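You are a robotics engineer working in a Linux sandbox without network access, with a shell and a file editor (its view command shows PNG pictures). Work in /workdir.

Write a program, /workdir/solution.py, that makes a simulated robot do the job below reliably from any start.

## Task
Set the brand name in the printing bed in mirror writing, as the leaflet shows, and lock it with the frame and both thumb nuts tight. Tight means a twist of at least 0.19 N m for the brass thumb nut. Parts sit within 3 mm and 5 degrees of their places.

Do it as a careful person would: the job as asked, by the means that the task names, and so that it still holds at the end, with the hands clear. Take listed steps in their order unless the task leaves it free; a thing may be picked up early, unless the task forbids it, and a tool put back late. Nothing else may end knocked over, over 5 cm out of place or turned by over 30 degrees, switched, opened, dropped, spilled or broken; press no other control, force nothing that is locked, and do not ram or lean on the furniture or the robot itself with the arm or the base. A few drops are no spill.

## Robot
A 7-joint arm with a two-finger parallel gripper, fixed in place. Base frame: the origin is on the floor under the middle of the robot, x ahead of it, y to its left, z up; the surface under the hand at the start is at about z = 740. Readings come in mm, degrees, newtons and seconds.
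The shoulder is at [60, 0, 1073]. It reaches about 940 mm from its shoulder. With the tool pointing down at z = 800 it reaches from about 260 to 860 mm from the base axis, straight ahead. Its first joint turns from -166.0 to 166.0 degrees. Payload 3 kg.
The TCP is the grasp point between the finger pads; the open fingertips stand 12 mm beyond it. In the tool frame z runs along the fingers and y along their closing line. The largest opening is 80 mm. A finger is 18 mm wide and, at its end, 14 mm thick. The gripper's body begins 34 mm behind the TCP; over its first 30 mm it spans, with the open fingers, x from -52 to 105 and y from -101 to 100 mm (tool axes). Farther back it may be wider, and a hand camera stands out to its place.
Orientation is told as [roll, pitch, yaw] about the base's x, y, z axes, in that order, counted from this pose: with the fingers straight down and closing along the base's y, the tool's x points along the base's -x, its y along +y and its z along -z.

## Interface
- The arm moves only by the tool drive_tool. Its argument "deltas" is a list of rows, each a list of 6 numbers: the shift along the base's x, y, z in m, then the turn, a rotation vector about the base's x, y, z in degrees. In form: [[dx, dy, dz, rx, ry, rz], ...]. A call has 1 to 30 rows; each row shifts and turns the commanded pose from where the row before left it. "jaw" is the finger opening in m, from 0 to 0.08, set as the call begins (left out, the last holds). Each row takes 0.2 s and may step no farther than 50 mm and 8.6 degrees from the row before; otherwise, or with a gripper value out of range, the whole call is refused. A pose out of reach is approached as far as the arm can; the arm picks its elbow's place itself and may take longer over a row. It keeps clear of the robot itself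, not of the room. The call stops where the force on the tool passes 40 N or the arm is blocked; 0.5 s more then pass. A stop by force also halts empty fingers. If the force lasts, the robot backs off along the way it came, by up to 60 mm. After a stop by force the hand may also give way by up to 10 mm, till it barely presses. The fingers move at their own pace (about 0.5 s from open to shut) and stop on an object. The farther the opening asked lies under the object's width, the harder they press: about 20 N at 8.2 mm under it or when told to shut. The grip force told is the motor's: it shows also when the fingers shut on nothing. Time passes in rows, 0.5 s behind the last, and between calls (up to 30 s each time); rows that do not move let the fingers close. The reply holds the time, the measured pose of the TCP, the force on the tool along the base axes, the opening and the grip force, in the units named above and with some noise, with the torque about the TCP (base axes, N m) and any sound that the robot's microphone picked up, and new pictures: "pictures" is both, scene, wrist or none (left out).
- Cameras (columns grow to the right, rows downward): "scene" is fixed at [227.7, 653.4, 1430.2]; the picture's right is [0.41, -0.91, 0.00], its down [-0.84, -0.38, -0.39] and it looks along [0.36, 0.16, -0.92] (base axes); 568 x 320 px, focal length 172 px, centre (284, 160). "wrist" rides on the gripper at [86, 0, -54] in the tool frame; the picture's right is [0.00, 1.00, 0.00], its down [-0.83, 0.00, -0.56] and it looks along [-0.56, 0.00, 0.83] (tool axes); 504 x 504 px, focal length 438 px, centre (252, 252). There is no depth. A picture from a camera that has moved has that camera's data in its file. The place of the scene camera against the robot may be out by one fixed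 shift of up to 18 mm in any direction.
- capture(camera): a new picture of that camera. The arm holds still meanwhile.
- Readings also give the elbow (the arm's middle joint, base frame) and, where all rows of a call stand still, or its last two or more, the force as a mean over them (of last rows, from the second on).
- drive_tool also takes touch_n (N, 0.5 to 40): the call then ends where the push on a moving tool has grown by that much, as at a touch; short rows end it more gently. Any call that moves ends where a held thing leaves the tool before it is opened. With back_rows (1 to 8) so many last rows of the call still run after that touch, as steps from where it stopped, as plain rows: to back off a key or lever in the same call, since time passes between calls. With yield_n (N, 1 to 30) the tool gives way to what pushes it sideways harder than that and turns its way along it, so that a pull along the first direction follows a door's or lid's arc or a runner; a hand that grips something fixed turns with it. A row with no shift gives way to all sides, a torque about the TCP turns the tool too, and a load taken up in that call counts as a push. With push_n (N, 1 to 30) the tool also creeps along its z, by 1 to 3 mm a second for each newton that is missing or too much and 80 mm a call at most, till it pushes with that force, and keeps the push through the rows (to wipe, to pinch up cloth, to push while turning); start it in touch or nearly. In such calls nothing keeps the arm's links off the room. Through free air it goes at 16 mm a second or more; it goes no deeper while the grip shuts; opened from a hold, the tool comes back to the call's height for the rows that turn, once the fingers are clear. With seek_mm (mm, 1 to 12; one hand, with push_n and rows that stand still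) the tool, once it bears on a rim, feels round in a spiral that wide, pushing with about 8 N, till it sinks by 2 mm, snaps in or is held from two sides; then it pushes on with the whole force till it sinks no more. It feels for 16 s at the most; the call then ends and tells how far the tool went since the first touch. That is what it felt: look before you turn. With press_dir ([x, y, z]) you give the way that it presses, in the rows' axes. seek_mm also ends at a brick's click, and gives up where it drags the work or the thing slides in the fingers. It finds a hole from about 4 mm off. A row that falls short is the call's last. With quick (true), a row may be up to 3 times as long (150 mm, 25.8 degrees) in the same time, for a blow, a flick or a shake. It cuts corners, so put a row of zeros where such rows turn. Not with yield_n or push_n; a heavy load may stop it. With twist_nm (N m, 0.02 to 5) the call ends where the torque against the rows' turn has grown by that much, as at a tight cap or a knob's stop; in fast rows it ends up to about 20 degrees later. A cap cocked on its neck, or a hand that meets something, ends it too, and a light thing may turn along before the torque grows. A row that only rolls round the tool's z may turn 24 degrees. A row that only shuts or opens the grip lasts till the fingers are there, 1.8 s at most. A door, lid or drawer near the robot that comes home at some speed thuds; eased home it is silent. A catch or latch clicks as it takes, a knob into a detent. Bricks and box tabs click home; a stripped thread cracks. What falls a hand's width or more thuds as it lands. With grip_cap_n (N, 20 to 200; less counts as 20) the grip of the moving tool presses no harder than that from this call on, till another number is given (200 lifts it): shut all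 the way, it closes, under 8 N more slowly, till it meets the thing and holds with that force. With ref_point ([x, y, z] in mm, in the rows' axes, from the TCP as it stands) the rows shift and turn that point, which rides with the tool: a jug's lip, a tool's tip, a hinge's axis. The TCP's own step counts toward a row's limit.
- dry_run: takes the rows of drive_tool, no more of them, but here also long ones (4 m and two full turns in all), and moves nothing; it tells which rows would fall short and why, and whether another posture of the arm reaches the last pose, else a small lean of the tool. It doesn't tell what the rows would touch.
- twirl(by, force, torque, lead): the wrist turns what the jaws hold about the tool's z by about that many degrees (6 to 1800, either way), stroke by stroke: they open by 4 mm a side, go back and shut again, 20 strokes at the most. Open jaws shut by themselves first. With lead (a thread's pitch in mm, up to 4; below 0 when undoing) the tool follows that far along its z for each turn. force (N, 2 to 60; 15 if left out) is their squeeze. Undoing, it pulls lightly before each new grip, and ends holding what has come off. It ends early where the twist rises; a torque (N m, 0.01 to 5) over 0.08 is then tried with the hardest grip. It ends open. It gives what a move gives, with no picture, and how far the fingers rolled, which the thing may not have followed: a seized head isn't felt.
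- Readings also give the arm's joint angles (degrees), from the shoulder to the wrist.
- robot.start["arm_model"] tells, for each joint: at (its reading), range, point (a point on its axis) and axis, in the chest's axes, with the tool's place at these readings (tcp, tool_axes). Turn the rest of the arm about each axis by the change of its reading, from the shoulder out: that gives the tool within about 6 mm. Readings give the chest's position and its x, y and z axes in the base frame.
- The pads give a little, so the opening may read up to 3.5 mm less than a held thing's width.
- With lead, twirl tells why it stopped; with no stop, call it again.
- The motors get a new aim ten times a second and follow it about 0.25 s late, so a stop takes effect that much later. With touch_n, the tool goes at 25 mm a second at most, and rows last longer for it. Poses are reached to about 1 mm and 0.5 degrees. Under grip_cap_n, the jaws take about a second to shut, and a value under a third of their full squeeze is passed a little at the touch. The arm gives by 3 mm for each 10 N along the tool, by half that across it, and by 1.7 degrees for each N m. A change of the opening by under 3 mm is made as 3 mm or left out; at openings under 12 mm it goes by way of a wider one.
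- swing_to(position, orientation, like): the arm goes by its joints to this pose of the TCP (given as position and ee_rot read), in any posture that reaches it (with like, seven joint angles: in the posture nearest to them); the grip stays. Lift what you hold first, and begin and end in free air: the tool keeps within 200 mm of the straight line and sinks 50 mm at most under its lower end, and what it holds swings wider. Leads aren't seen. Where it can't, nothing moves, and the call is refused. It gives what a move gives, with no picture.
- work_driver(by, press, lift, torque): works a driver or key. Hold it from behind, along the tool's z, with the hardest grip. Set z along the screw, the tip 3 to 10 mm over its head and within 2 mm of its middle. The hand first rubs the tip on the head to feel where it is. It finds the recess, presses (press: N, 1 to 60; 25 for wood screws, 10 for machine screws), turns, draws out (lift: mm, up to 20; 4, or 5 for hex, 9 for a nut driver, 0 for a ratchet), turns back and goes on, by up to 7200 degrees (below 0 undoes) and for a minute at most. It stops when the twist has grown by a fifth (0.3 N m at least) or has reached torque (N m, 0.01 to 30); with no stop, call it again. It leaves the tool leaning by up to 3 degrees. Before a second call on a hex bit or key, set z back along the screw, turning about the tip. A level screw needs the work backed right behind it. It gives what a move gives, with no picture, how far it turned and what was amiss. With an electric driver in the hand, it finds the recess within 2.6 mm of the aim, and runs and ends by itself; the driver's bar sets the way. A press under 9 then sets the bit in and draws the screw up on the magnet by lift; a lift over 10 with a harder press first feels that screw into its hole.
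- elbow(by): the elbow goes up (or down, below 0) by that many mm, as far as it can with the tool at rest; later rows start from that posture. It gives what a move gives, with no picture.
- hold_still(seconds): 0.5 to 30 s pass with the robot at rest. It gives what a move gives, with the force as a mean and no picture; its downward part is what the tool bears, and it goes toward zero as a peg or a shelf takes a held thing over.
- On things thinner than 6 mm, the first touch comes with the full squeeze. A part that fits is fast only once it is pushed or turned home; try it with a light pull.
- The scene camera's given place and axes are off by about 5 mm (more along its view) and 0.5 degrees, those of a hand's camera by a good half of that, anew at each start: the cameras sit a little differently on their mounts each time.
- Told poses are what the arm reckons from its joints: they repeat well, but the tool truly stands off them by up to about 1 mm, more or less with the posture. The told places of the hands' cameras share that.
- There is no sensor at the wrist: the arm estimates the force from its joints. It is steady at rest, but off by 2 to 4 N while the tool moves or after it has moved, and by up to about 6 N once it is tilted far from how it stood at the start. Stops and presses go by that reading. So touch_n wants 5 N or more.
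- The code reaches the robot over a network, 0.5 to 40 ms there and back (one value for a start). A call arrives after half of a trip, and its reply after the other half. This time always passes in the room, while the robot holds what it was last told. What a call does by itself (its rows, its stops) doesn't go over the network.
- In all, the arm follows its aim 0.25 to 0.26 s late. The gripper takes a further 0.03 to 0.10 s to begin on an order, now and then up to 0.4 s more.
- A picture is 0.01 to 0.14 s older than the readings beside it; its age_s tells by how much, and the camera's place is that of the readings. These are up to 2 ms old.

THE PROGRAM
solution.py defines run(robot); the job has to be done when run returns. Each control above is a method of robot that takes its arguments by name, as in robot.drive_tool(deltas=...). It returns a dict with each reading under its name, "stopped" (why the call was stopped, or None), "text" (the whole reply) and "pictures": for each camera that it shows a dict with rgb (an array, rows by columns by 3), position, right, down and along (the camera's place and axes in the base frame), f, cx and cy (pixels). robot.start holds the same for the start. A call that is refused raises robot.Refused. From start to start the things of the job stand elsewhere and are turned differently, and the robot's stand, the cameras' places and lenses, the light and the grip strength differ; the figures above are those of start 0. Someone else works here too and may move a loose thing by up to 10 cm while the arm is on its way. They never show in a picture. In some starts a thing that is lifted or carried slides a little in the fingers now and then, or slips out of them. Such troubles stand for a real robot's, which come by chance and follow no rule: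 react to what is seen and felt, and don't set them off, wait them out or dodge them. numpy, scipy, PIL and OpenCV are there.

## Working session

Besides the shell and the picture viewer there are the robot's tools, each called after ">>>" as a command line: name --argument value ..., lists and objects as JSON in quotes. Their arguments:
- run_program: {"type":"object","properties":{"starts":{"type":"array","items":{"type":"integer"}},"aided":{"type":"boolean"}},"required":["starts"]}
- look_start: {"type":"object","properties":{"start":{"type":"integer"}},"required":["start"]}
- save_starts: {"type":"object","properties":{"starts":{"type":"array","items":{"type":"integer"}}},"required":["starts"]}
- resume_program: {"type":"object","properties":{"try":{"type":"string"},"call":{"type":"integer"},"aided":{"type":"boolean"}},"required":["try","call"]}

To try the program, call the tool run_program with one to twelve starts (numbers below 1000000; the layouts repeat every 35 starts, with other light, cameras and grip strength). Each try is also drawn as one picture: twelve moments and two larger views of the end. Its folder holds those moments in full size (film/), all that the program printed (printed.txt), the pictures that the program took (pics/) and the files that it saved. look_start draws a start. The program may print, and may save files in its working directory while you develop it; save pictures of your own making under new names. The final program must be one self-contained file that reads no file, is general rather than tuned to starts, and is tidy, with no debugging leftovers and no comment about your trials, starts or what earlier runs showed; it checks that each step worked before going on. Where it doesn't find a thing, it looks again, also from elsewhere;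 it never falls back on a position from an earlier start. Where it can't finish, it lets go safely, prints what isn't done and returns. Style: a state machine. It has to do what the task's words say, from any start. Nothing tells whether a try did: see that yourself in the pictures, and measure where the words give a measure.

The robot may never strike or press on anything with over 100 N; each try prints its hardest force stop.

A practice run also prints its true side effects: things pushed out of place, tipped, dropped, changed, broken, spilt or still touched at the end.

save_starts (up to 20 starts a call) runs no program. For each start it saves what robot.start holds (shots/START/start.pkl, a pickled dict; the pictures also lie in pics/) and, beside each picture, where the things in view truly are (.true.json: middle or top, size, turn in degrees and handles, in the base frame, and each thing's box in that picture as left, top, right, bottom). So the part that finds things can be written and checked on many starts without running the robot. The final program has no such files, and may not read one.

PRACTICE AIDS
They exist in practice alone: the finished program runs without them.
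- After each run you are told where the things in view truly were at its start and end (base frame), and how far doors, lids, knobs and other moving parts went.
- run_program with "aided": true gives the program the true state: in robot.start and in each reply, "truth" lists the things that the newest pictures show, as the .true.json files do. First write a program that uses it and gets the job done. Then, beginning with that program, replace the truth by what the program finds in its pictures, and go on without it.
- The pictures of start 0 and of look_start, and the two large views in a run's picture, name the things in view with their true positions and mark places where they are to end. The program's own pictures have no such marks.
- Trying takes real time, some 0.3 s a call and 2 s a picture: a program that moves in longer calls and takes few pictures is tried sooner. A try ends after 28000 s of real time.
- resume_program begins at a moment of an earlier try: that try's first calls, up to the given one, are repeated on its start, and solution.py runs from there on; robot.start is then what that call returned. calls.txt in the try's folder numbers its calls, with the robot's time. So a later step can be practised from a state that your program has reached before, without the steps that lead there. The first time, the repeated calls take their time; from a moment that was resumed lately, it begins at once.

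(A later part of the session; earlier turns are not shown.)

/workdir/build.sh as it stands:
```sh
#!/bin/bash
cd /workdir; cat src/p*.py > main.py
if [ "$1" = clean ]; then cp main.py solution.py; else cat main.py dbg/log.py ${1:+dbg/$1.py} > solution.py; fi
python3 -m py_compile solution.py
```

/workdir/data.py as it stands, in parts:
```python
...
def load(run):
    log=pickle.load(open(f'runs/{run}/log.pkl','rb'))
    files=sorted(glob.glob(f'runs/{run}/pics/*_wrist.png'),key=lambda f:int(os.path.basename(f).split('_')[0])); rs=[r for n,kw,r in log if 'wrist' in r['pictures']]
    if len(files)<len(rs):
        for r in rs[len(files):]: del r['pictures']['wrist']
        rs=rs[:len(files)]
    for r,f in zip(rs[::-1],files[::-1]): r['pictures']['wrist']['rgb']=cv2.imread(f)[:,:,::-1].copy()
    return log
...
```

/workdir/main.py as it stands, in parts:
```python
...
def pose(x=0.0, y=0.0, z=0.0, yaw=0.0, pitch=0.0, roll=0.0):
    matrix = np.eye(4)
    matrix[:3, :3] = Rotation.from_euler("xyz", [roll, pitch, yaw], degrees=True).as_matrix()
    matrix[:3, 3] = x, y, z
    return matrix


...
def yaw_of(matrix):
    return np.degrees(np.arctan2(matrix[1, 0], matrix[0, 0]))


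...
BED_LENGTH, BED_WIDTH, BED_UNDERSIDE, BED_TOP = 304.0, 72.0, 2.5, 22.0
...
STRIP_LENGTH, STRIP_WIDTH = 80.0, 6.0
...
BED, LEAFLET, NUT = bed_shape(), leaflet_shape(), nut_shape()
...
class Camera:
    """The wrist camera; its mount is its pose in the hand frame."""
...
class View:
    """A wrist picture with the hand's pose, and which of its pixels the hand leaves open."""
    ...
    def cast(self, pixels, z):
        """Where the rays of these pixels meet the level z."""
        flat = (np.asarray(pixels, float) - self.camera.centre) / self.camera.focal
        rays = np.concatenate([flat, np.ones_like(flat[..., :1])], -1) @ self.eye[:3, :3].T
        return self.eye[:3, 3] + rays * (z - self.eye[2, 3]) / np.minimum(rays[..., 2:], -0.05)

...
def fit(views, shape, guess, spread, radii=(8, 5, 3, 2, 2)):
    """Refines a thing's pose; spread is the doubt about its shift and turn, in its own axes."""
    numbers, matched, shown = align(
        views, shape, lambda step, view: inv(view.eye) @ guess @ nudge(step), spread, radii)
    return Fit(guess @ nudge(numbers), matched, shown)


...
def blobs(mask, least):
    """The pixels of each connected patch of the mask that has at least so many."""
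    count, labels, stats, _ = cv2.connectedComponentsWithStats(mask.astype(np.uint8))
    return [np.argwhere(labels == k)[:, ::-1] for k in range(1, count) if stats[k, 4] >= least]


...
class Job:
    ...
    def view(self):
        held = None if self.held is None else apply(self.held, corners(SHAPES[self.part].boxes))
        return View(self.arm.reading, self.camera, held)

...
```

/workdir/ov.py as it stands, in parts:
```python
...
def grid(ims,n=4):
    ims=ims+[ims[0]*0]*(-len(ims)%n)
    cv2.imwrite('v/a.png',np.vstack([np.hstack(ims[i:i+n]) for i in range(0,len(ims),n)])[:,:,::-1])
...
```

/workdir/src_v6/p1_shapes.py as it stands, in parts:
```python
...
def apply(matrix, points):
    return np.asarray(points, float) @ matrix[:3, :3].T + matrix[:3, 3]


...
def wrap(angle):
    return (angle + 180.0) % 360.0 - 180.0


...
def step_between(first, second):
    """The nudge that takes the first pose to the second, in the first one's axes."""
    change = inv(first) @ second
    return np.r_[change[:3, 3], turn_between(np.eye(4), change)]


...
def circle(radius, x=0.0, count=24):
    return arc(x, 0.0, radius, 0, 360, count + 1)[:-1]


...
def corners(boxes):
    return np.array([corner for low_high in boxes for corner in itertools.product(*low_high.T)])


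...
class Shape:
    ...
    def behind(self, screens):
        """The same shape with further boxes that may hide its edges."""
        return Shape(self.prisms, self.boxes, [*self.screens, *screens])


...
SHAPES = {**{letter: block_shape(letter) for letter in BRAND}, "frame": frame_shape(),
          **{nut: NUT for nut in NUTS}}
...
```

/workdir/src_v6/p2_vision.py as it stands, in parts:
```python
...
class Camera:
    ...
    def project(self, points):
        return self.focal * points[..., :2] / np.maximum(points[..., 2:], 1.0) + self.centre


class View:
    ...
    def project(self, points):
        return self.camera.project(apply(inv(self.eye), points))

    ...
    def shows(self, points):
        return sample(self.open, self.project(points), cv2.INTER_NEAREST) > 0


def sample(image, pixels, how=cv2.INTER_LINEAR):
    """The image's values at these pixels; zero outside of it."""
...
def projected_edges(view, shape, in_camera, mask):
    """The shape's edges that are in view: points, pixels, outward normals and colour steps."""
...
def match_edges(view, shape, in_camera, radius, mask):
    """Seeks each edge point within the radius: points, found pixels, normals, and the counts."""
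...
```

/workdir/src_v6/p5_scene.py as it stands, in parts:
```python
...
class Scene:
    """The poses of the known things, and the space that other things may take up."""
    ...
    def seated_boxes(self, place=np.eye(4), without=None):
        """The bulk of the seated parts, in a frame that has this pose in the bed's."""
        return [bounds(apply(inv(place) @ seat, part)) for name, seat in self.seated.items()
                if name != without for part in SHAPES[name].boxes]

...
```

```bash
cd /workdir; cat t_sil3.py fix_state.py t_dbg.py lg.py; ls runs/029_start23 runs/029_start23/film; ls runs/029_start23/pics | head
```

```text
# offline test of the search on all logged SEARCH states
from data import *
import sys,time,multiprocessing as mp
def cases(pat):
    for r in sorted(glob.glob('runs/'+pat)):
        if not os.path.exists(r+'/states.pkl'): continue
        for k in pickle.load(open(r+'/states.pkl','rb')):
            if k[1]=='search': yield r[5:],k[0]
def restore(run,call,state='search'):
    import zlib
    S=pickle.load(open(f'runs/{run}/states.pkl','rb')); log=load(run)
    job_vars,grasp,scene_vars,told,mount,arm_vars,v,tried=pickle.loads(S[call,state])
    class R: start=log[0][2]
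    job=Job(R); vars(job).update(job_vars); vars(job.scene).update(__import__('fix_state').upgrade(scene_vars)); job.camera.told_mount,job.camera.mount=told,mount
    job.grasp=grasp and Grasp(*grasp); job.planner.tried=tried; sc=job.scene; job.arm.aim=arm_vars['aim']; job.arm.reading=log[call][2]
    if v is not None:
        steps=np.arange(0,1401.,5); g=np.meshgrid(steps,sc.LEVELS-4,steps); sc.cells=v[0]+np.stack([g[0],g[2],g[1]],-1)
        sc.votes=np.frombuffer(zlib.decompress(v[2]),np.int8).reshape(v[1])/2.
    end=min([k[0] for k in S if k[0]>call],default=len(log)-1)
    R=[x[2] for x in log[call+1:end+1] if 'wrist' in x[2]['pictures']]
    return job,[View(r,job.camera) for r in R],log[:end+1]
def truth(job,log):
    name=job.part; key=f'letter {name.lower()} block' if name in BRAND else 'frame' if name=='frame' else 'thumb nut'
    return [t for _,_,r in log[-4:] for t in r.get('truth',[]) if key in t['name']]
def one(a):
    run,call=a
    try: job,V,log=restore(run,call)
    except Exception as e: return None
    if job.part=='frame' or len(V)<2: return None
    sc=job.scene; name=job.part; near=sc.loose[name][:3,3]; T=truth(job,log); t0=time.time()
    seen=name in job.observe(V)
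    P0=sc.loose.pop(name)
    f=Silhouettes(V,SHAPES[name],sc) if len(sys.argv)>0 and 'scene' in Silhouettes.__init__.__code__.co_varnames else Silhouettes(V,SHAPES[name],sc.things(),sc.table)
    P=f.find(near,180,()); out=f'{run}:{call} {name[:6]:6} '
    def cmp(P):
        c=apply(P,[0,0,16 if name in BRAND else 7]); t=min(T,key=lambda t:norm(t['centre']-c)) if T else None
        return 'tilt %3.0f'%tilt_of(P)+(' err %5.1f dtilt %4.0f'%(norm(t['centre']-c),tilt_of(P)-t['tilt']) if t else ' NO TRUTH')
    out+=('seen '+cmp(P0) if seen else '').ljust(36)+' | '+('None' if P is None else 'like %.2f '%f.likeness(P)+cmp(P)+(' flat %.2f'%f.flat.matched if hasattr(f,'flat') else '')).ljust(52)
    return out+' | '+' '.join(sorted({'%s t%d'%(np.round(apply(inv(sc.bed),t['centre'])).astype(int),t['tilt']) for t in T[-2:]}))[:60]+' %.0fs'%(time.time()-t0)
if __name__=='__main__':
    C=[c for p in sys.argv[1:] for c in ([(p.split(':')[0],int(p.split(':')[1]))] if ':' in p else cases(p))]
    with mp.Pool() as p:
        for o in p.imap(one,C):
            if o: print(o,flush=True)
def upgrade(sv):
    import numpy as np
    if 'area' in sv: a=sv.pop('area'); sv['feet']=np.c_[a,np.full(len(a),sv['table'])]
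    return sv
from t_sil3 import *
import warnings; warnings.simplefilter('ignore')
for a in sys.argv[1:]:
    run,call=a.split(':'); job,V,log=restore(run,int(call)); sc=job.scene; near=sc.loose.pop(job.part)[:3,3]
    f=Silhouettes(V,SHAPES[job.part],sc)
    print(a,'near',np.round(apply(inv(sc.bed),near)),'truth',[(np.round(apply(inv(sc.bed),t['centre'])),t['tilt']) for t in truth(job,log)[-2:]], list(sc.seated)[-3:])
    for p in list(f.lumps(near,180,()))[:4]:
        P=f.best_at(p); c=apply(inv(sc.bed)@P@f.middle,[0,0,0])
        bulk = apply(inv(sc.bed) @ P, f.bulk)[:, None]
        sunk = np.minimum(bulk - f.fixed[:, 0], f.fixed[:, 1] - bulk).min(2).max()
        cols=[np.round(sample(v.rgb,v.project(apply(P@f.middle,[[0,0,0]]))))[0].astype(int).tolist() for v in V]
        print('  lump',np.round(apply(inv(sc.bed),p)),'->',np.round(c),'tilt %.0f like %.2f sunk %.1f low %.1f'%(tilt_of(P),f.likeness(P),sunk,apply(P,f.shape.outline)[:,2].min()-sc.table),cols)
import pickle,sys,numpy as np
from main import *
run=sys.argv[1]; log=pickle.load(open(f'runs/{run}/log.pkl','rb'))
try: table,bed,leaf,mount=pickle.load(open(f'runs/{run}/cal.pkl','rb'))
except Exception: bed=None
if bed is None: bed=np.eye(4)
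def p(M): return '('+' '.join('%.1f'%v for v in M[:3,3])+' | '+' '.join('%.1f'%v for v in Rotation.from_matrix(M[:3,:3]).as_euler('xyz',degrees=True))+')'
for a in sys.argv[2:]:
    lo,hi=(map(int,a.split('-')) if '-' in a else (int(a),int(a)))
    for i in range(lo,hi+1):
        n,kw,r=log[i]; D=np.array(kw.get('deltas',[[0]*6])); s=D.sum(0)
        print(i,f"t{r['t']:.1f}",len(D),'d',(bed[:3,:3].T@s[:3]*1000).round(1),s[3:].round(1),{k:v for k,v in kw.items() if k!='deltas'},p(inv(bed)@hand_pose(r)),'F',(bed[:3,:3].T@r['force']).round(1),'M',(bed[:3,:3].T@r['moment']).round(2),'w',r['grip_width'],'STOP' if r['stopped'] else '',[round(x) for x in r['joint angles']] if "J" in __import__("os").environ else '')
        ex=[l for l in r['text'].split('\n') if ':' not in l[:45] or l.split(':')[0] not in r]
        if ex: print('     ',str(ex)[:400])
runs/029_start23:
cal.pkl
calls.txt
film
film.png
log.pkl
pics
printed.txt
say.txt
solution.py
states.pkl

runs/029_start23/film:
00_0s.png
01_52s.png
02_94s.png
03_154s.png
04_249s.png
05_351s.png
06_546s.png
07_723s.png
08_898s.png
09_1112s.png
10_1303s.png
11_1574s.png
000_scene.json
000_scene.png
000_wrist.json
000_wrist.png
002_wrist.json
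002_wrist.png
003_wrist.json
003_wrist.png
005_wrist.json
005_wrist.png
```

```bash
cd /workdir; cat pv.py | head -30; python3 pv.py 029_start23:2,3,11,12; python3 - <<'E'
import pickle,numpy as np
from main import *
S=pickle.load(open('runs/029_start23/states.pkl','rb'))
for k in list(S)[:8]:
    sv=pickle.loads(S[k])[2]
    b=sv['bed']; l=sv['leaflet']
    print(k, None if b is None else (b[:3,3].round(), round(yaw_of(b))), None if l is None else l[:3,3].round())
E
```

```text
# pv.py RUN:call[,call..] ... : plain wrist pictures
from ov import *
ims=[]
for a in sys.argv[1:]:
    run,calls=a.split(':'); log,cam,bed=opened(run)
    for i in map(int,calls.split(',')):
        im=log[i][2]['pictures']['wrist']['rgb'][::-1,::-1].copy(); cv2.putText(im,f'{run[-7:]}:{i}',(5,20),0,.7,(255,0,0),2); ims.append(im)
grid(ims,3)
(0, 'find_bed') None None
(2, 'find_leaflet') (array([950., 180., 742.]), -105) None
(3, 'calibrate') (array([950., 180., 742.]), -105) None
(4, 'recover') (array([950., 180., 742.]), -105) None
(7, 'find_bed') (array([950., 180., 742.]), -105) None
(11, 'find_leaflet') (array([510., 195., 744.]), -90) None
(12, 'calibrate') (array([510., 195., 744.]), -90) [690. 235. 747.]
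(22, 'survey') (array([508., 200., 741.]), -90) [690. 235. 747.]
```

View /workdir/v/a.png

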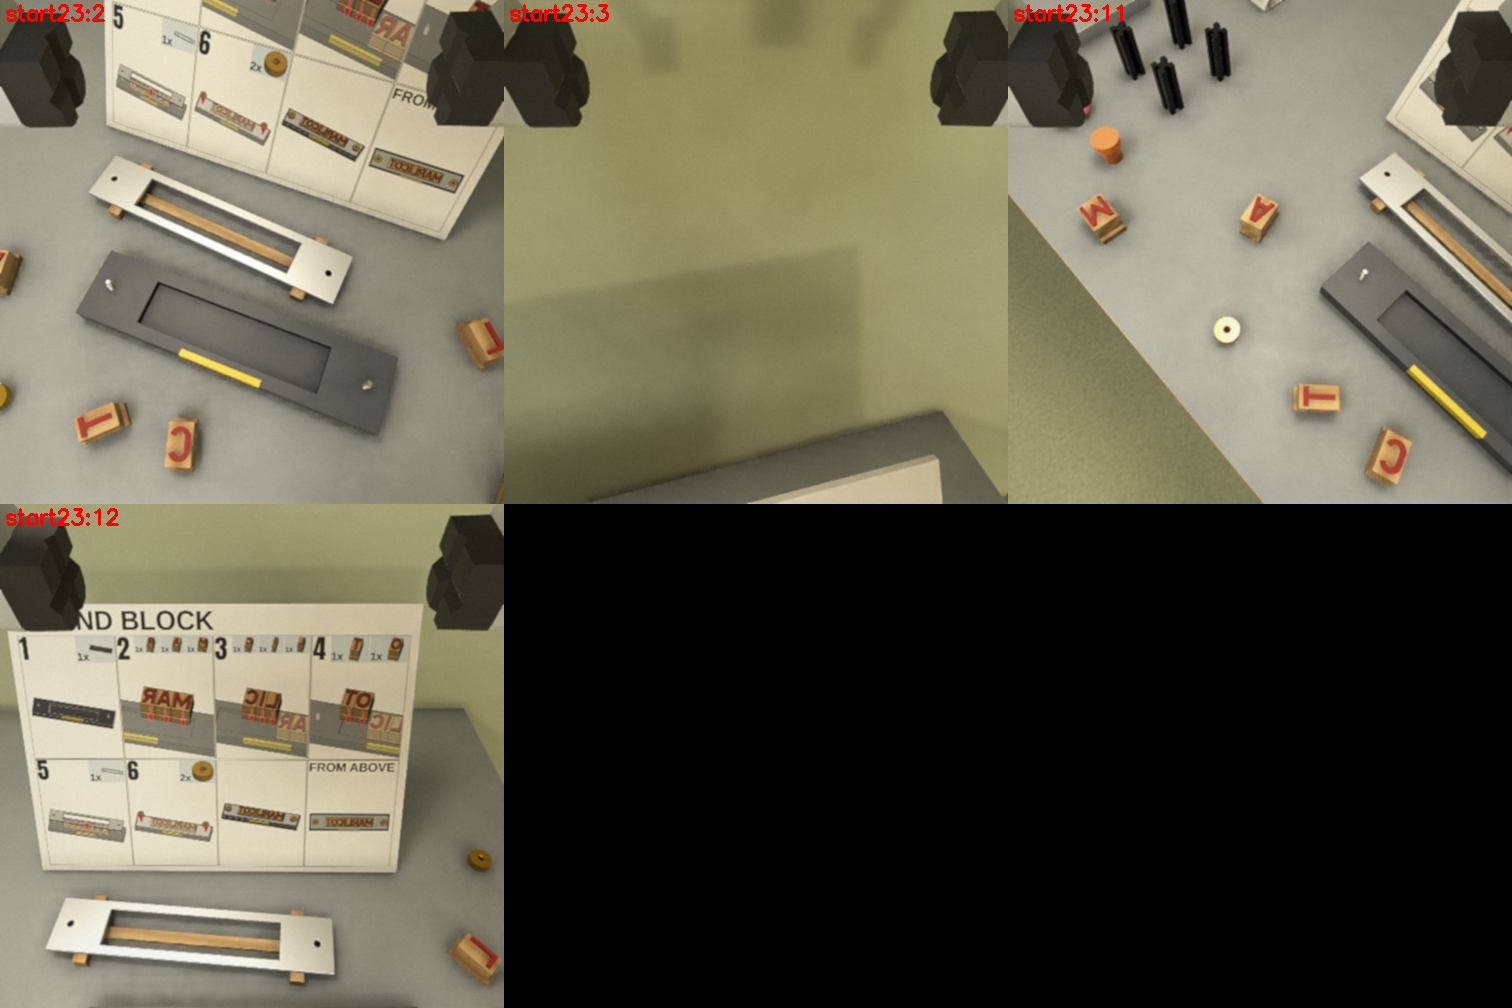

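```bash
cd /workdir; cat data.py; cat > t_fb.py <<'E'
from data import *
import sys
import main
def cands(view,table=740.,shape=BED):
    red, green, blue = view.rgb.transpose(2, 0, 1)
    yellow = (green - blue > 0.35 * green + 15) & (green > 0.75 * red) & (green < 1.15 * red)
    for pixels in blobs(yellow & (view.open > 0), 60):
        points = view.cast(pixels, table + BED_TOP)[:, :2].astype(np.float32)
        (x, y), sides, angle = cv2.minAreaRect(points)
        if abs(max(sides) - STRIP_LENGTH) > 15 or min(sides) > 25:
            if max(sides)>50 and len(pixels)<3000: yield ('skip',round(x),round(y),np.round(sides))
            continue
        for turn in (0, 180):
            strip = pose(x, y, table, angle + turn + (90 if sides[0] < sides[1] else 0))
            guess = strip @ pose(y=BED_WIDTH / 2 + min(sides) / 2 - STRIP_WIDTH)
            f=fit([view], shape, guess, (8, 8, 4, 0, 0, 3), (12, 8, 5, 3, 2, 2))
            yield (f.pose[:3,3].round(),round(yaw_of(f.pose)),np.round(sides),'m%.2f s%.2f'%f[1:])
if __name__=='__main__':
  for a in sys.argv[1:]:
    run,c=a.split(':'); log=load(run); cam=Camera(log[0][2])
    for x in cands(View(log[int(c)][2],cam)): print(a,*x)
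E
./build.sh; python3 t_fb.py 029_start23:2 029_start23:11
```

```text
from main import *
import pickle,glob,os,re
def find_frame(views,level): return max(find_frames(views,level),key=lambda f:f.matched,default=None)
def load(run):
    log=pickle.load(open(f'runs/{run}/log.pkl','rb'))
    files=sorted(glob.glob(f'runs/{run}/pics/*_wrist.png'),key=lambda f:int(os.path.basename(f).split('_')[0])); rs=[r for n,kw,r in log if 'wrist' in r['pictures']]
    if len(files)<len(rs):
        for r in rs[len(files):]: del r['pictures']['wrist']
        rs=rs[:len(files)]
    for r,f in zip(rs[::-1],files[::-1]): r['pictures']['wrist']['rgb']=cv2.imread(f)[:,:,::-1].copy()
    return log
def truths(log):
    T=[]
    for n,kw,r in log:
        for t in r.get('truth',[]):
            if not any(u['name']==t['name'] and u['centre']==t['centre'] for u in T): T.append(t)
    return T
SURVEYS=sorted(os.path.basename(p) for p in glob.glob('runs/01[01]_start*'))
def survey(run):
    fn=f'v/{run}.pkl'
    log=load(run); cam=Camera(log[0][2])
    pics=[r for n,kw,r in log[1:] if 'wrist' in r['pictures']]
    V=[View(r,cam) for r in pics]
    if os.path.exists(fn): bed,leaf,cam.mount=pickle.load(open(fn,'rb'))
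    else:
        bed=find_bed(V[-17],740.,BED); leaf=find_leaflet(V[-16],bed)
        touch=[r for n,kw,r in log if 'touch_n' in kw][0]; 
        bed=calibrate(V[-15:-12],bed,4).pose; bed[2,3]=touch['position'][2]-34
        bed=calibrate(V[-15:-10],bed,0).pose
        pickle.dump((bed,leaf,cam.mount),open(fn,'wb'))
    class R: start=log[0][2]
    return dict(views=V[-10:],all=V,bed=bed,leaflet=leaf,table=bed[2,3],truth=truths(log),arm=Arm(R),camera=cam)
def scene_of(d):
    sc=Scene(d['table']); sc.bed=d['bed']; sc.leaflet=d['leaflet']; best={}; nuts=[]
    for v in d['views']:
        for l,f in find_blocks(v,sc.table):
            if l not in best or f.matched>best[l].matched: best[l]=f
        for f in find_nuts(v,sc.table):
            if all(apart(f.pose,n)>10 for n in nuts): nuts.append(f.pose)
    sc.loose={l:f.pose for l,f in best.items()}; sc.loose.update(zip(NUTS,nuts)); sc.loose['frame']=find_frame(d['views'],sc.table+15).pose
    sc.carve(d["views"]+d["all"][-15:-12])
    return sc
029_start23:2 [436. 195. 741.] 90 [ 8. 80.] m0.24 s0.94
029_start23:2 [507. 192. 747.] -90 [ 8. 80.] m0.58 s1.00
029_start23:2 [888. 195. 740.] 75 [71.  7.] m0.46 s0.86
029_start23:2 [950. 180. 742.] -105 [71.  7.] m0.60 s0.65
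029_start23:11 [442. 192. 739.] 91 [11. 82.] m0.22 s0.75
029_start23:11 [510. 195. 744.] -90 [11. 82.] m0.87 s0.66
```

```bash
cd /workdir; cat ov.py | head -40; cat > t_fb2.py <<'E'
from t_fb import *
import multiprocessing as mp
def one(r):
    try:
        S=pickle.load(open(f'runs/{r}/states.pkl','rb')); ks=[k for k in S if k[1]=='find_leaflet']
        if not ks: return []
        log=pickle.load(open(f'runs/{r}/log.pkl','rb')); bed=pickle.loads(S[[k for k in S if k[1]=='survey'][0]])[2]['bed']
    except Exception as e: return []
    files=sorted(glob.glob(f'runs/{r}/pics/*_wrist.png'),key=lambda f:int(os.path.basename(f).split('_')[0]))
    rs=[(i,x[2]) for i,x in enumerate(log) if 'wrist' in x[2]['pictures']]
    out=[]
    cam=Camera(log[0][2])
    for (i,rd),f in list(zip(rs,files))[1:]:
        if i>ks[0][0]: break
        rd['pictures']['wrist']['rgb']=cv2.imread(f)[:,:,::-1].copy()
        out.append((r,i,rd,log[0][2],bed))
    return out
if __name__=='__main__':
    D=[x for r in sorted(os.listdir('runs')) if r>='022' for x in one(r)]
    for d in D: d[3].pop('truth',None)
    pickle.dump(D,open('v/firstviews.pkl','wb')); print(len(D))
    for r,i,rd,st,bed in D:
        c=[x for x in cands(View(rd,Camera(st))) if x[0] is not None and not isinstance(x[0],str)]
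        print(r,i,' | '.join(('TRUE ' if norm(x[0]-bed[:3,3])<25 and abs(wrap(x[1]-yaw_of(bed)))<20 else '')+x[3]+(' e%.0f'%norm(x[0]-bed[:3,3])) for x in c if float(x[3][1:5])>0.4))
E
python3 t_fb2.py
```

```text
from data import *
import sys
def draw(view,items,scale=2,crop=None):
    im=cv2.resize(np.clip(view.rgb,0,255).astype(np.uint8),None,fx=scale,fy=scale,interpolation=cv2.INTER_CUBIC)
    for shape,P,c in items:
        _,px,_,_,_=projected_edges(view,shape,inv(view.eye)@P,view.whole)
        for u in px: cv2.circle(im,tuple(int(v) for v in (u+0.5)*scale),1,c,-1)
    if crop: im=im[crop[1]*scale:crop[3]*scale,crop[0]*scale:crop[2]*scale]
    return im[::-1,::-1].copy()
def grid(ims,n=4):
    ims=ims+[ims[0]*0]*(-len(ims)%n)
    cv2.imwrite('v/a.png',np.vstack([np.hstack(ims[i:i+n]) for i in range(0,len(ims),n)])[:,:,::-1])
def opened(run):
    log=load(run); cam=Camera(log[0][2]); table,bed,leaf,cam.mount=pickle.load(open(f'runs/{run}/cal.pkl','rb')); return log,cam,bed
def helds(run):
    out={}; part=None
    for l in open(f'runs/{run}/say.txt'):
        m=re.match(r'\[(\d+)\] [A-Z_]+ (.*) t=',l)
        if m: part=m[2]
        m=re.match(r'\[(\d+)\] +held \(([^)]*)\)',l)
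        if m: v=[float(x) for x in m[2].replace('|','').split()]; out[int(m[1])]=(part,pose(*v[:3],*v[:2:-1]))
    return out
if __name__=='__main__':
    run=sys.argv[1]; log,cam,bed=opened(run); H=helds(run); ims=[]
    for i in map(int,sys.argv[2:]):
        v=View(log[i][2],cam)
        ims.append(draw(v,[(SHAPES[H[i][0]],v.hand@H[i][1],(0,255,255))],2,(120,230,384,504)) if i in H and H[i][0]!='frame' else cv2.resize(draw(v,[(SHAPES[H[i][0]],v.hand@H[i][1],(0,255,255))] if i in H else [],2),(528,548),interpolation=cv2.INTER_AREA)); cv2.putText(ims[-1],str(i),(5,20),0,.7,(255,0,0),2)
    grid(ims,3)
133
022_start0 2 TRUE m0.90 s0.90 e5
022_start19 2 
022_start19 3 TRUE m0.90 s0.95 e2
022_start22 2 
022_start22 3 TRUE m0.91 s1.00 e7
022_start27 2 
022_start27 3 TRUE m1.00 s1.00 e7
022_start30 2 TRUE m0.91 s1.00 e2
022_start32 2 TRUE m0.96 s0.87 e5
022_start33 2 
022_start33 3 TRUE m0.90 s1.00 e5
022_start34 2 TRUE m0.82 s0.90 e6
022_start4 2 TRUE m0.89 s1.00 e4
022_start6 2 
022_start6 3 
022_start6 4 TRUE m0.90 s1.00 e3
022_start8 2 m0.48 s1.00 e68 | TRUE m0.90 s1.00 e3
022_start9 2 TRUE m0.91 s1.00 e5
023_start19 2 
023_start19 3 TRUE m0.90 s0.94 e2
023_start25 2 
023_start25 3 TRUE m0.52 s0.88 e6 | m0.45 s0.91 e443
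023_start25 4 
023_start25 5 m0.43 s0.73 e69 | TRUE m0.88 s0.72 e5
023_start26 2 
023_start26 3 m0.41 s0.96 e75 | TRUE m0.86 s1.00 e3
023_start27 2 
023_start27 3 TRUE m1.00 s1.00 e7
023_start3 2 
023_start3 3 TRUE m0.91 s1.00 e6
023_start30 2 TRUE m0.90 s1.00 e2
023_start33 2 
023_start33 3 TRUE m0.90 s1.00 e5
023_start7 2 TRUE m0.76 s0.92 e2
023_start8 2 m0.50 s1.00 e69 | TRUE m0.90 s1.00 e2
023_start9 2 TRUE m0.91 s1.00 e6
026_start1 2 
026_start1 3 TRUE m0.90 s1.00 e3
026_start10 2 
026_start10 3 
026_start10 4 TRUE m0.86 s0.88 e5
026_start11 2 TRUE m0.90 s0.98 e6
026_start12 2 m0.47 s0.64 e71 | TRUE m0.86 s0.68 e2
026_start13 2 TRUE m0.90 s1.00 e7
026_start14 2 
026_start14 3 TRUE m0.89 s1.00 e6
026_start15 2 
026_start15 3 
026_start15 4 m0.45 s1.00 e71 | TRUE m0.90 s1.00 e4
026_start16 2 
026_start16 3 m0.44 s1.00 e75 | TRUE m0.87 s1.00 e5
026_start17 2 
026_start17 3 
026_start17 4 m0.43 s0.65 e72 | TRUE m0.73 s0.74 e5
026_start2 2 
026_start2 3 TRUE m0.89 s1.00 e7
026_start27 2 
026_start27 3 TRUE m1.00 s1.00 e6
026_start5 2 TRUE m1.00 s0.76 e9
027_start0 2 TRUE m0.89 s0.90 e5
027_start18 2 TRUE m0.97 s1.00 e2
027_start20 2 
027_start20 3 
027_start20 4 TRUE m0.59 s1.00 e3
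027_start20 5 
027_start20 6 
027_start20 7 
027_start20 12 TRUE m0.88 s0.71 e2
027_start21 2 
027_start21 3 
027_start21 4 m0.45 s0.99 e74 | TRUE m0.89 s0.93 e3
027_start23 2 TRUE m0.70 s1.00 e10 | m0.45 s0.87 e381 | m0.57 s0.66 e444
027_start24 2 TRUE m0.89 s1.00 e6
027_start25 2 
027_start25 3 
027_start25 4 TRUE m0.72 s0.88 e12 | m0.42 s0.92 e443
027_start28 2 TRUE m0.86 s0.96 e4
027_start29 2 
027_start29 3 
027_start29 4 
027_start29 5 m0.45 s1.00 e74 | TRUE m0.90 s1.00 e6
027_start3 2 
027_start3 3 
027_start3 4 TRUE m0.91 s1.00 e7
027_start31 2 TRUE m0.93 s0.59 e3
027_start7 2 TRUE m0.76 s0.92 e2
028_start0 2 TRUE m0.90 s0.90 e5
028_start18 2 TRUE m0.97 s1.00 e2
028_start20 2 
028_start20 3 
028_start20 4 TRUE m0.61 s1.00 e3
028_start21 2 
028_start21 3 
028_start21 4 m0.45 s0.97 e74 | TRUE m0.88 s0.93 e4
028_start23 2 TRUE m0.58 s1.00 e10 | m0.46 s0.86 e380 | m0.60 s0.65 e443
028_start24 2 TRUE m0.90 s1.00 e5
028_start25 2 
028_start25 3 
028_start25 4 TRUE m0.54 s0.88 e6 | m0.46 s0.91 e442
028_start25 5 
028_start25 6 m0.42 s0.73 e70 | TRUE m0.88 s0.72 e6
028_start28 2 TRUE m0.87 s0.96 e4
028_start29 2 
028_start29 3 
028_start29 4 
028_start29 5 m0.45 s1.00 e75 | TRUE m0.90 s1.00 e6
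028_start3 2 
028_start3 3 
028_start3 4 TRUE m0.91 s1.00 e7
028_start31 2 TRUE m0.93 s0.59 e3
028_start7 2 TRUE m0.76 s0.92 e2
029_start1 2 
029_start1 3 TRUE m0.90 s1.00 e3
029_start10 2 
029_start10 3 
029_start10 4 TRUE m0.86 s0.88 e5
029_start11 2 TRUE m0.90 s0.98 e6
029_start12 2 m0.43 s0.64 e71 | TRUE m0.85 s0.67 e2
029_start13 2 TRUE m0.90 s1.00 e7
029_start14 2 
029_start14 3 TRUE m0.89 s1.00 e6
029_start18 2 TRUE m0.97 s1.00 e2
029_start2 2 
029_start2 3 TRUE m0.88 s1.00 e8
029_start23 2 TRUE m0.58 s1.00 e10 | m0.46 s0.86 e380 | m0.60 s0.65 e442
029_start29 2 
029_start29 3 
029_start29 4 
029_start29 5 m0.45 s1.00 e74 | TRUE m0.90 s1.00 e6
029_start31 2 
029_start31 3 
029_start31 4 TRUE m1.00 s0.91 e4
029_start5 2 TRUE m1.00 s0.75 e9
```

```bash
cd /workdir; cat > t_fb3.py <<'E'
from data import *
D=pickle.load(open('v/firstviews.pkl','rb'))
rails=np.array([(x,y,BED_TOP) for x in range(-140,141,5) for y in (-32.5,32.5) if abs(x)>50])
def cands(view,table=740.,shape=BED):
    red, green, blue = view.rgb.transpose(2, 0, 1)
    yellow = (green - blue > 0.35 * green + 15) & (green > 0.75 * red) & (green < 1.15 * red)
    for pixels in blobs(yellow & (view.open > 0), 60):
        points = view.cast(pixels, table + BED_TOP)[:, :2].astype(np.float32)
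        (x, y), sides, angle = cv2.minAreaRect(points)
        if abs(max(sides) - STRIP_LENGTH) > 15 or min(sides) > 25: continue
        for turn in (0, 180):
            strip = pose(x, y, table, angle + turn + (90 if sides[0] < sides[1] else 0))
            F=[fit([view], shape, strip @ pose(y=BED_WIDTH / 2 + min(sides) / 2 - STRIP_WIDTH)@pose(yaw=dy), (8, 8, 4, 0, 0, 3), R) for dy,R in ((0,(12, 8, 5, 3, 2, 2)),(0,(6,4,3,2,2)),(-2,(6,4,3,2,2)),(2,(6,4,3,2,2)))]
            f=max(F,key=lambda f:f.matched)
            P=apply(f.pose,rails); g=sample(view.rgb,view.project(P[view.shows(P)])).mean(-1); s=green[pixels[:,1],pixels[:,0]].mean()
            yield f,[round(x.matched,2) for x in F],np.percentile(g,[10,50,90])/s if len(g) else None
for r,i,rd,st,bed in D:
    for f,ms,g in cands(View(rd,Camera(st))):
        t=norm(f.pose[:3,3]-bed[:3,3])<25 and abs(wrap(yaw_of(f.pose)-yaw_of(bed)))<20
        if t and (f.matched<0.85 or ms[0]<0.85) or not t and f.matched>0.45: print(r,i,'TRUE ' if t else 'false',*ms,'s%.2f'%f.shown,np.round(g,2),'e%.0f'%norm(f.pose[:3,3]-bed[:3,3]))
E
python3 t_fb3.py
```

```text
022_start34 2 TRUE  0.82 0.82 0.82 0.82 s0.90 [0.39 0.55 0.61] e5
022_start8 2 false 0.48 0.48 0.49 0.48 s1.00 [0.31 0.46 1.15] e68
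023_start25 3 TRUE  0.52 0.52 0.48 0.52 s0.88 [0.43 0.46 0.48] e6
023_start25 3 false 0.45 0.44 0.45 0.45 s0.91 [0.76 1.34 1.45] e444
023_start25 3 false 0.37 0.57 0.35 0.57 s0.60 [0.74 0.77 1.34] e508
023_start7 2 TRUE  0.76 0.76 0.76 0.76 s0.92 [0.43 0.57 0.64] e2
023_start8 2 false 0.5 0.48 0.49 0.48 s1.00 [0.31 0.46 1.14] e69
026_start12 2 false 0.47 0.47 0.47 0.46 s0.64 [0.35 0.42 0.83] e71
026_start17 4 TRUE  0.73 0.74 0.73 0.74 s0.74 [0.46 0.49 0.54] e5
027_start20 4 TRUE  0.59 0.59 0.59 0.59 s1.00 [0.4  0.46 0.49] e3
027_start21 4 false 0.45 0.46 0.46 0.46 s0.99 [0.34 0.54 1.08] e74
027_start23 2 TRUE  0.7 0.58 0.58 0.59 s1.00 [0.41 0.51 0.56] e10
027_start23 2 false 0.45 0.47 0.47 0.45 s0.87 [0.73 1.03 1.37] e381
027_start23 2 false 0.57 0.57 0.59 0.57 s0.66 [0.69 0.77 0.81] e443
027_start25 4 TRUE  0.72 0.53 0.54 0.55 s0.88 [0.44 0.47 0.49] e12
027_start25 4 false 0.42 0.45 0.46 0.45 s0.91 [0.76 1.32 1.41] e444
027_start25 4 false 0.36 0.59 0.53 0.59 s0.60 [0.74 0.77 1.32] e508
027_start29 5 false 0.45 0.45 0.35 0.41 s1.00 [0.31 0.47 0.97] e75
027_start7 2 TRUE  0.76 0.76 0.76 0.76 s0.92 [0.43 0.57 0.64] e2
028_start20 4 TRUE  0.61 0.61 0.61 0.61 s1.00 [0.4  0.46 0.49] e3
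028_start21 4 false 0.45 0.46 0.46 0.45 s0.99 [0.34 0.55 1.09] e74
028_start23 2 TRUE  0.58 0.59 0.58 0.59 s1.00 [0.41 0.51 0.56] e6
028_start23 2 false 0.46 0.46 0.47 0.45 s0.86 [0.73 1.08 1.37] e380
028_start23 2 false 0.6 0.6 0.6 0.6 s0.65 [0.69 0.76 0.81] e442
028_start25 4 TRUE  0.54 0.55 0.47 0.56 s0.88 [0.44 0.47 0.49] e6
028_start25 4 false 0.46 0.45 0.46 0.45 s0.91 [0.77 1.32 1.41] e442
028_start25 4 false 0.36 0.59 0.55 0.59 s0.59 [0.73 0.77 1.32] e507
028_start29 5 false 0.45 0.45 0.36 0.4 s1.00 [0.32 0.47 0.96] e74
028_start7 2 TRUE  0.76 0.76 0.76 0.76 s0.92 [0.43 0.57 0.64] e2
029_start23 2 TRUE  0.58 0.59 0.58 0.59 s1.00 [0.41 0.51 0.56] e6
029_start23 2 false 0.46 0.46 0.47 0.45 s0.86 [0.73 1.08 1.37] e380
029_start23 2 false 0.6 0.6 0.6 0.6 s0.65 [0.69 0.76 0.81] e442
029_start29 5 false 0.45 0.45 0.35 0.41 s1.00 [0.31 0.47 0.97] e75
```

```bash
cd /workdir; for r in runs/02[6-9]*; do n=$(grep -c FIND_BED $r/say.txt); [ $n -gt 1 ] && echo $r $n; done; grep -h 'bed change' runs/02[6-9]*/say.txt | sed 's/.*) m//' | awk '{print $1}' | sort -n | head -20 | tr '\n' ' '; cat > t_insm.py <<'E'
from data import *
import multiprocessing as mp,sys
def one(r):
    try: S=pickle.load(open(f'runs/{r}/states.pkl','rb')); log=load(r)
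    except Exception: return r,None
    out=[]; ks=sorted(S)
    for k in ks:
        if k[1]!='inspect': continue
        end=min([x[0] for x in ks if x[0]>k[0]],default=len(log)-1)
        d=pickle.loads(S[k]); sc=Scene(0); vars(sc).update(d[2]); cam=Camera(log[0][2]); cam.mount=d[4]
        for i in range(k[0]+1,end+1):
            if 'wrist' in log[i][2]['pictures']:
                f=fit([View(log[i][2],cam)],BED.behind(sc.seated_boxes()),sc.bed,(2,2,0.1,0,0,1)); out.append((round(f.matched,2),i))
    return r,sorted(out)[:4]
with mp.Pool() as p:
    for r,o in p.imap(one,[r for r in sorted(os.listdir('runs')) if r>='026']): print(r,o)
E
OMP_NUM_THREADS=1 python3 t_insm.py
```

```text
runs/026_start15 2
runs/027_start20 2
runs/028_start23 19
runs/029_start13 2
runs/029_start23 2
0.41 0.42 0.44 0.47 0.47 0.47 0.48 0.48 0.48 0.49 0.50 0.51 0.51 0.52 0.52 0.54 0.55 0.55 0.55 0.56 026_start1 [(np.float64(0.58), 40), (np.float64(0.62), 62), (np.float64(0.65), 84), (np.float64(0.65), 100)]
026_start10 [(np.float64(0.65), 43), (np.float64(0.66), 78), (np.float64(0.66), 89), (np.float64(0.66), 102)]
026_start11 [(np.float64(0.63), 41), (np.float64(0.65), 59), (np.float64(0.68), 82), (np.float64(0.68), 118)]
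026_start12 [(np.float64(0.55), 134), (np.float64(0.57), 53), (np.float64(0.59), 76), (np.float64(0.62), 111)]
026_start13 [(np.float64(0.68), 47), (np.float64(0.68), 79), (np.float64(0.69), 64), (np.float64(0.69), 126)]
026_start14 [(np.float64(0.62), 211), (np.float64(0.63), 180), (np.float64(0.64), 46), (np.float64(0.64), 145)]
026_start15 [(np.float64(0.49), 82), (np.float64(0.5), 67), (np.float64(0.53), 101), (np.float64(0.55), 132)]
026_start16 [(np.float64(0.6), 47), (np.float64(0.63), 68), (np.float64(0.64), 167), (np.float64(0.64), 182)]
026_start17 [(np.float64(0.61), 55), (np.float64(0.64), 71), (np.float64(0.66), 93), (np.float64(0.66), 106)]
026_start2 [(np.float64(0.55), 65), (np.float64(0.6), 47), (np.float64(0.62), 100), (np.float64(0.66), 83)]
026_start27 [(np.float64(0.66), 46), (np.float64(0.68), 61), (np.float64(0.69), 80), (np.float64(0.69), 119)]
026_start5 [(np.float64(0.62), 45), (np.float64(0.64), 65), (np.float64(0.65), 89), (np.float64(0.68), 105)]
027_start0 [(np.float64(0.59), 45), (np.float64(0.59), 61), (np.float64(0.62), 77), (np.float64(0.62), 189)]
027_start18 [(np.float64(0.62), 36), (np.float64(0.63), 114), (np.float64(0.64), 70), (np.float64(0.66), 146)]
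027_start20 [(np.float64(0.64), 78), (np.float64(0.66), 77), (np.float64(0.66), 96), (np.float64(0.66), 117)]
027_start21 []
027_start23 [(np.float64(0.57), 132), (np.float64(0.62), 113), (np.float64(0.62), 147), (np.float64(0.62), 320)]
027_start24 [(np.float64(0.63), 41), (np.float64(0.63), 82), (np.float64(0.63), 98), (np.float64(0.63), 146)]
027_start25 [(np.float64(0.66), 46), (np.float64(0.68), 69), (np.float64(0.68), 86), (np.float64(0.69), 104)]
027_start28 [(np.float64(0.62), 46), (np.float64(0.62), 203), (np.float64(0.64), 91), (np.float64(0.64), 107)]
027_start29 [(np.float64(0.67), 46), (np.float64(0.67), 75), (np.float64(0.67), 96), (np.float64(0.67), 121)]
027_start3 [(np.float64(0.6), 55), (np.float64(0.6), 122), (np.float64(0.61), 85), (np.float64(0.64), 42)]
027_start31 [(np.float64(0.64), 82), (np.float64(0.67), 54), (np.float64(0.67), 104), (np.float64(0.68), 119)]
027_start7 [(np.float64(0.55), 69), (np.float64(0.6), 91), (np.float64(0.92), 67), (np.float64(0.92), 132)]
028_start0 [(np.float64(0.57), 60), (np.float64(0.6), 105), (np.float64(0.61), 45), (np.float64(0.62), 76)]
028_start18 [(np.float64(0.65), 36), (np.float64(0.65), 72), (np.float64(0.65), 94), (np.float64(0.67), 109)]
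028_start20 [(np.float64(0.64), 71), (np.float64(0.66), 43), (np.float64(0.66), 56), (np.float64(0.66), 129)]
028_start21 [(np.float64(0.54), 93), (np.float64(0.56), 118), (np.float64(0.6), 157), (np.float64(0.6), 526)]
028_start23 [(np.float64(0.34), 361), (np.float64(0.38), 349), (np.float64(0.39), 333), (np.float64(0.42), 325)]
028_start24 [(np.float64(0.59), 39), (np.float64(0.62), 52), (np.float64(0.63), 95), (np.float64(0.64), 80)]
028_start25 [(np.float64(0.66), 51), (np.float64(0.67), 73), (np.float64(0.67), 134), (np.float64(0.68), 94)]
028_start28 [(np.float64(0.6), 246), (np.float64(0.64), 58), (np.float64(0.64), 74), (np.float64(0.64), 112)]
028_start29 [(np.float64(0.66), 76), (np.float64(0.68), 195), (np.float64(0.69), 47), (np.float64(0.69), 96)]
028_start3 [(np.float64(0.61), 43), (np.float64(0.62), 84), (np.float64(0.62), 123), (np.float64(0.62), 151)]
028_start31 [(np.float64(0.59), 297), (np.float64(0.64), 87), (np.float64(0.65), 295), (np.float64(0.66), 145)]
028_start7 [(np.float64(0.54), 89), (np.float64(0.57), 42), (np.float64(0.57), 118), (np.float64(0.58), 105)]
029_start1 [(np.float64(0.58), 57), (np.float64(0.6), 45), (np.float64(0.61), 97), (np.float64(0.62), 110)]
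029_start10 [(np.float64(0.65), 42), (np.float64(0.65), 169), (np.float64(0.66), 75), (np.float64(0.66), 92)]
029_start11 [(np.float64(0.64), 41), (np.float64(0.67), 56), (np.float64(0.67), 79), (np.float64(0.67), 112)]
029_start12 [(np.float64(0.52), 86), (np.float64(0.53), 112), (np.float64(0.54), 191), (np.float64(0.55), 213)]
029_start13 [(np.float64(0.5), 328), (np.float64(0.53), 333), (np.float64(0.56), 334), (np.float64(0.62), 332)]
029_start14 [(np.float64(0.59), 142), (np.float64(0.61), 295), (np.float64(0.63), 259), (np.float64(0.63), 274)]
029_start18 [(np.float64(0.61), 119), (np.float64(0.64), 68), (np.float64(0.65), 36), (np.float64(0.66), 160)]
029_start2 [(np.float64(0.62), 40), (np.float64(0.64), 62), (np.float64(0.64), 136), (np.float64(0.65), 82)]
029_start23 [(np.float64(0.54), 96), (np.float64(0.57), 111), (np.float64(0.58), 59), (np.float64(0.58), 198)]
029_start29 [(np.float64(0.67), 91), (np.float64(0.67), 108), (np.float64(0.68), 62), (np.float64(0.68), 138)]
029_start31 [(np.float64(0.63), 86), (np.float64(0.65), 58), (np.float64(0.66), 102), (np.float64(0.66), 118)]
029_start5 [(np.float64(0.64), 37), (np.float64(0.64), 67), (np.float64(0.65), 52), (np.float64(0.65), 89)]
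```

```bash
cd /workdir; cat > t_bedm.py <<'E'
from ov import *
ims=[]
for a in sys.argv[1:]:
    r,i=a.split(':'); i=int(i); S=pickle.load(open(f'runs/{r}/states.pkl','rb')); log=load(r)
    k=max(k for k in S if k[0]<i); d=pickle.loads(S[k]); sc=Scene(0); vars(sc).update(d[2]); cam=Camera(log[0][2]); cam.mount=d[4]
    held=d[0]['held']; v=View(log[i][2],cam,None if held is None else apply(held,corners(SHAPES[d[0]['part']].boxes))); sh=BED.behind(sc.seated_boxes())
    f=fit([v],sh,sc.bed,(2,2,0.1,0,0,1)); print(a,k,f[1:],np.round(step_between(sc.bed,f.pose),1))
    pts,px,nm,st,_=projected_edges(v,sh,inv(v.eye)@f.pose,v.open)
    P,T,N,_,_=match_edges(v,sh,inv(v.eye)@f.pose,2,v.open)
    ok=abs(((v.project(apply(f.pose,P))-T)*N).sum(1))<1
    im=cv2.resize(np.clip(v.rgb*1.2,0,255).astype(np.uint8),None,fx=1.5,fy=1.5,interpolation=cv2.INTER_CUBIC)
    for u in px: cv2.circle(im,tuple(int(x) for x in (u+0.5)*1.5),1,(255,0,0),-1)
    for u in v.project(apply(f.pose,P[ok])): cv2.circle(im,tuple(int(x) for x in (u+0.5)*1.5),1,(0,255,0),-1)
    ims.append(im[::-1,::-1].copy())
grid(ims,2)
E
grep -B3 'bed change.*m0.4' runs/02[6-9]*/say.txt | grep 'bed change' | cut -c1-140; python3 t_bedm.py 026_start15:82 026_start12:134 028_start23:361 028_start7:89
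```

```text
runs/026_start13/say.txt:[237]     bed change (0.0 -0.1 0.0 | 0.0 0.0 0.0) m0.48 s0.54
runs/026_start14/say.txt:[53]     bed change (-0.7 -0.2 0.0 | 0.0 0.0 -0.0) m0.48 s0.33
runs/026_start14/say.txt:[250]     bed change (-0.5 -0.2 0.0 | 0.0 0.0 0.1) m0.47 s0.56
runs/026_start17/say.txt:[266]     bed change (-0.2 0.1 0.0 | 0.0 0.0 0.1) m0.47 s0.39
runs/028_start20/say.txt:[385]     bed change (-0.2 -1.4 0.0 | 0.0 0.0 -0.0) m0.41 s0.39
runs/028_start25/say.txt:[317]     bed change (-0.3 -0.5 0.0 | 0.0 0.0 0.0) m0.49 s0.37
runs/028_start3/say.txt:[333]     bed change (-0.5 -0.2 0.0 | 0.0 0.0 0.0) m0.47 s0.44
runs/029_start13/say.txt:[451]     bed change (0.1 -2.0 -0.0 | 0.0 0.0 0.0) m0.44 s0.54
runs/029_start14/say.txt:[81]     bed change (-0.6 -0.5 0.0 | 0.0 0.0 0.0) m0.48 s0.32
runs/029_start14/say.txt:[408]     bed change (-0.3 0.2 0.0 | 0.0 0.0 0.1) m0.42 s0.50
026_start15:82 (80, 'inspect') (np.float64(0.4942263279445728), np.float64(0.9665178571428571)) [-0.1  0.3  0.   0.   0.   0. ]
026_start12:134 (132, 'inspect') (np.float64(0.5450346420323325), np.float64(0.9665178571428571)) [0.5 0.1 0.  0.  0.  0.1]
028_start23:361 (359, 'inspect') (np.float64(0.3383838383838384), np.float64(0.9542168674698795)) [ 0.1  0.7 -0.   0.   0.  -0.3]
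028_start7:89 (86, 'inspect') (np.float64(0.5395348837209303), np.float64(0.9598214285714286)) [ 0.1 -0.4  0.   0.   0.  -0.3]
```

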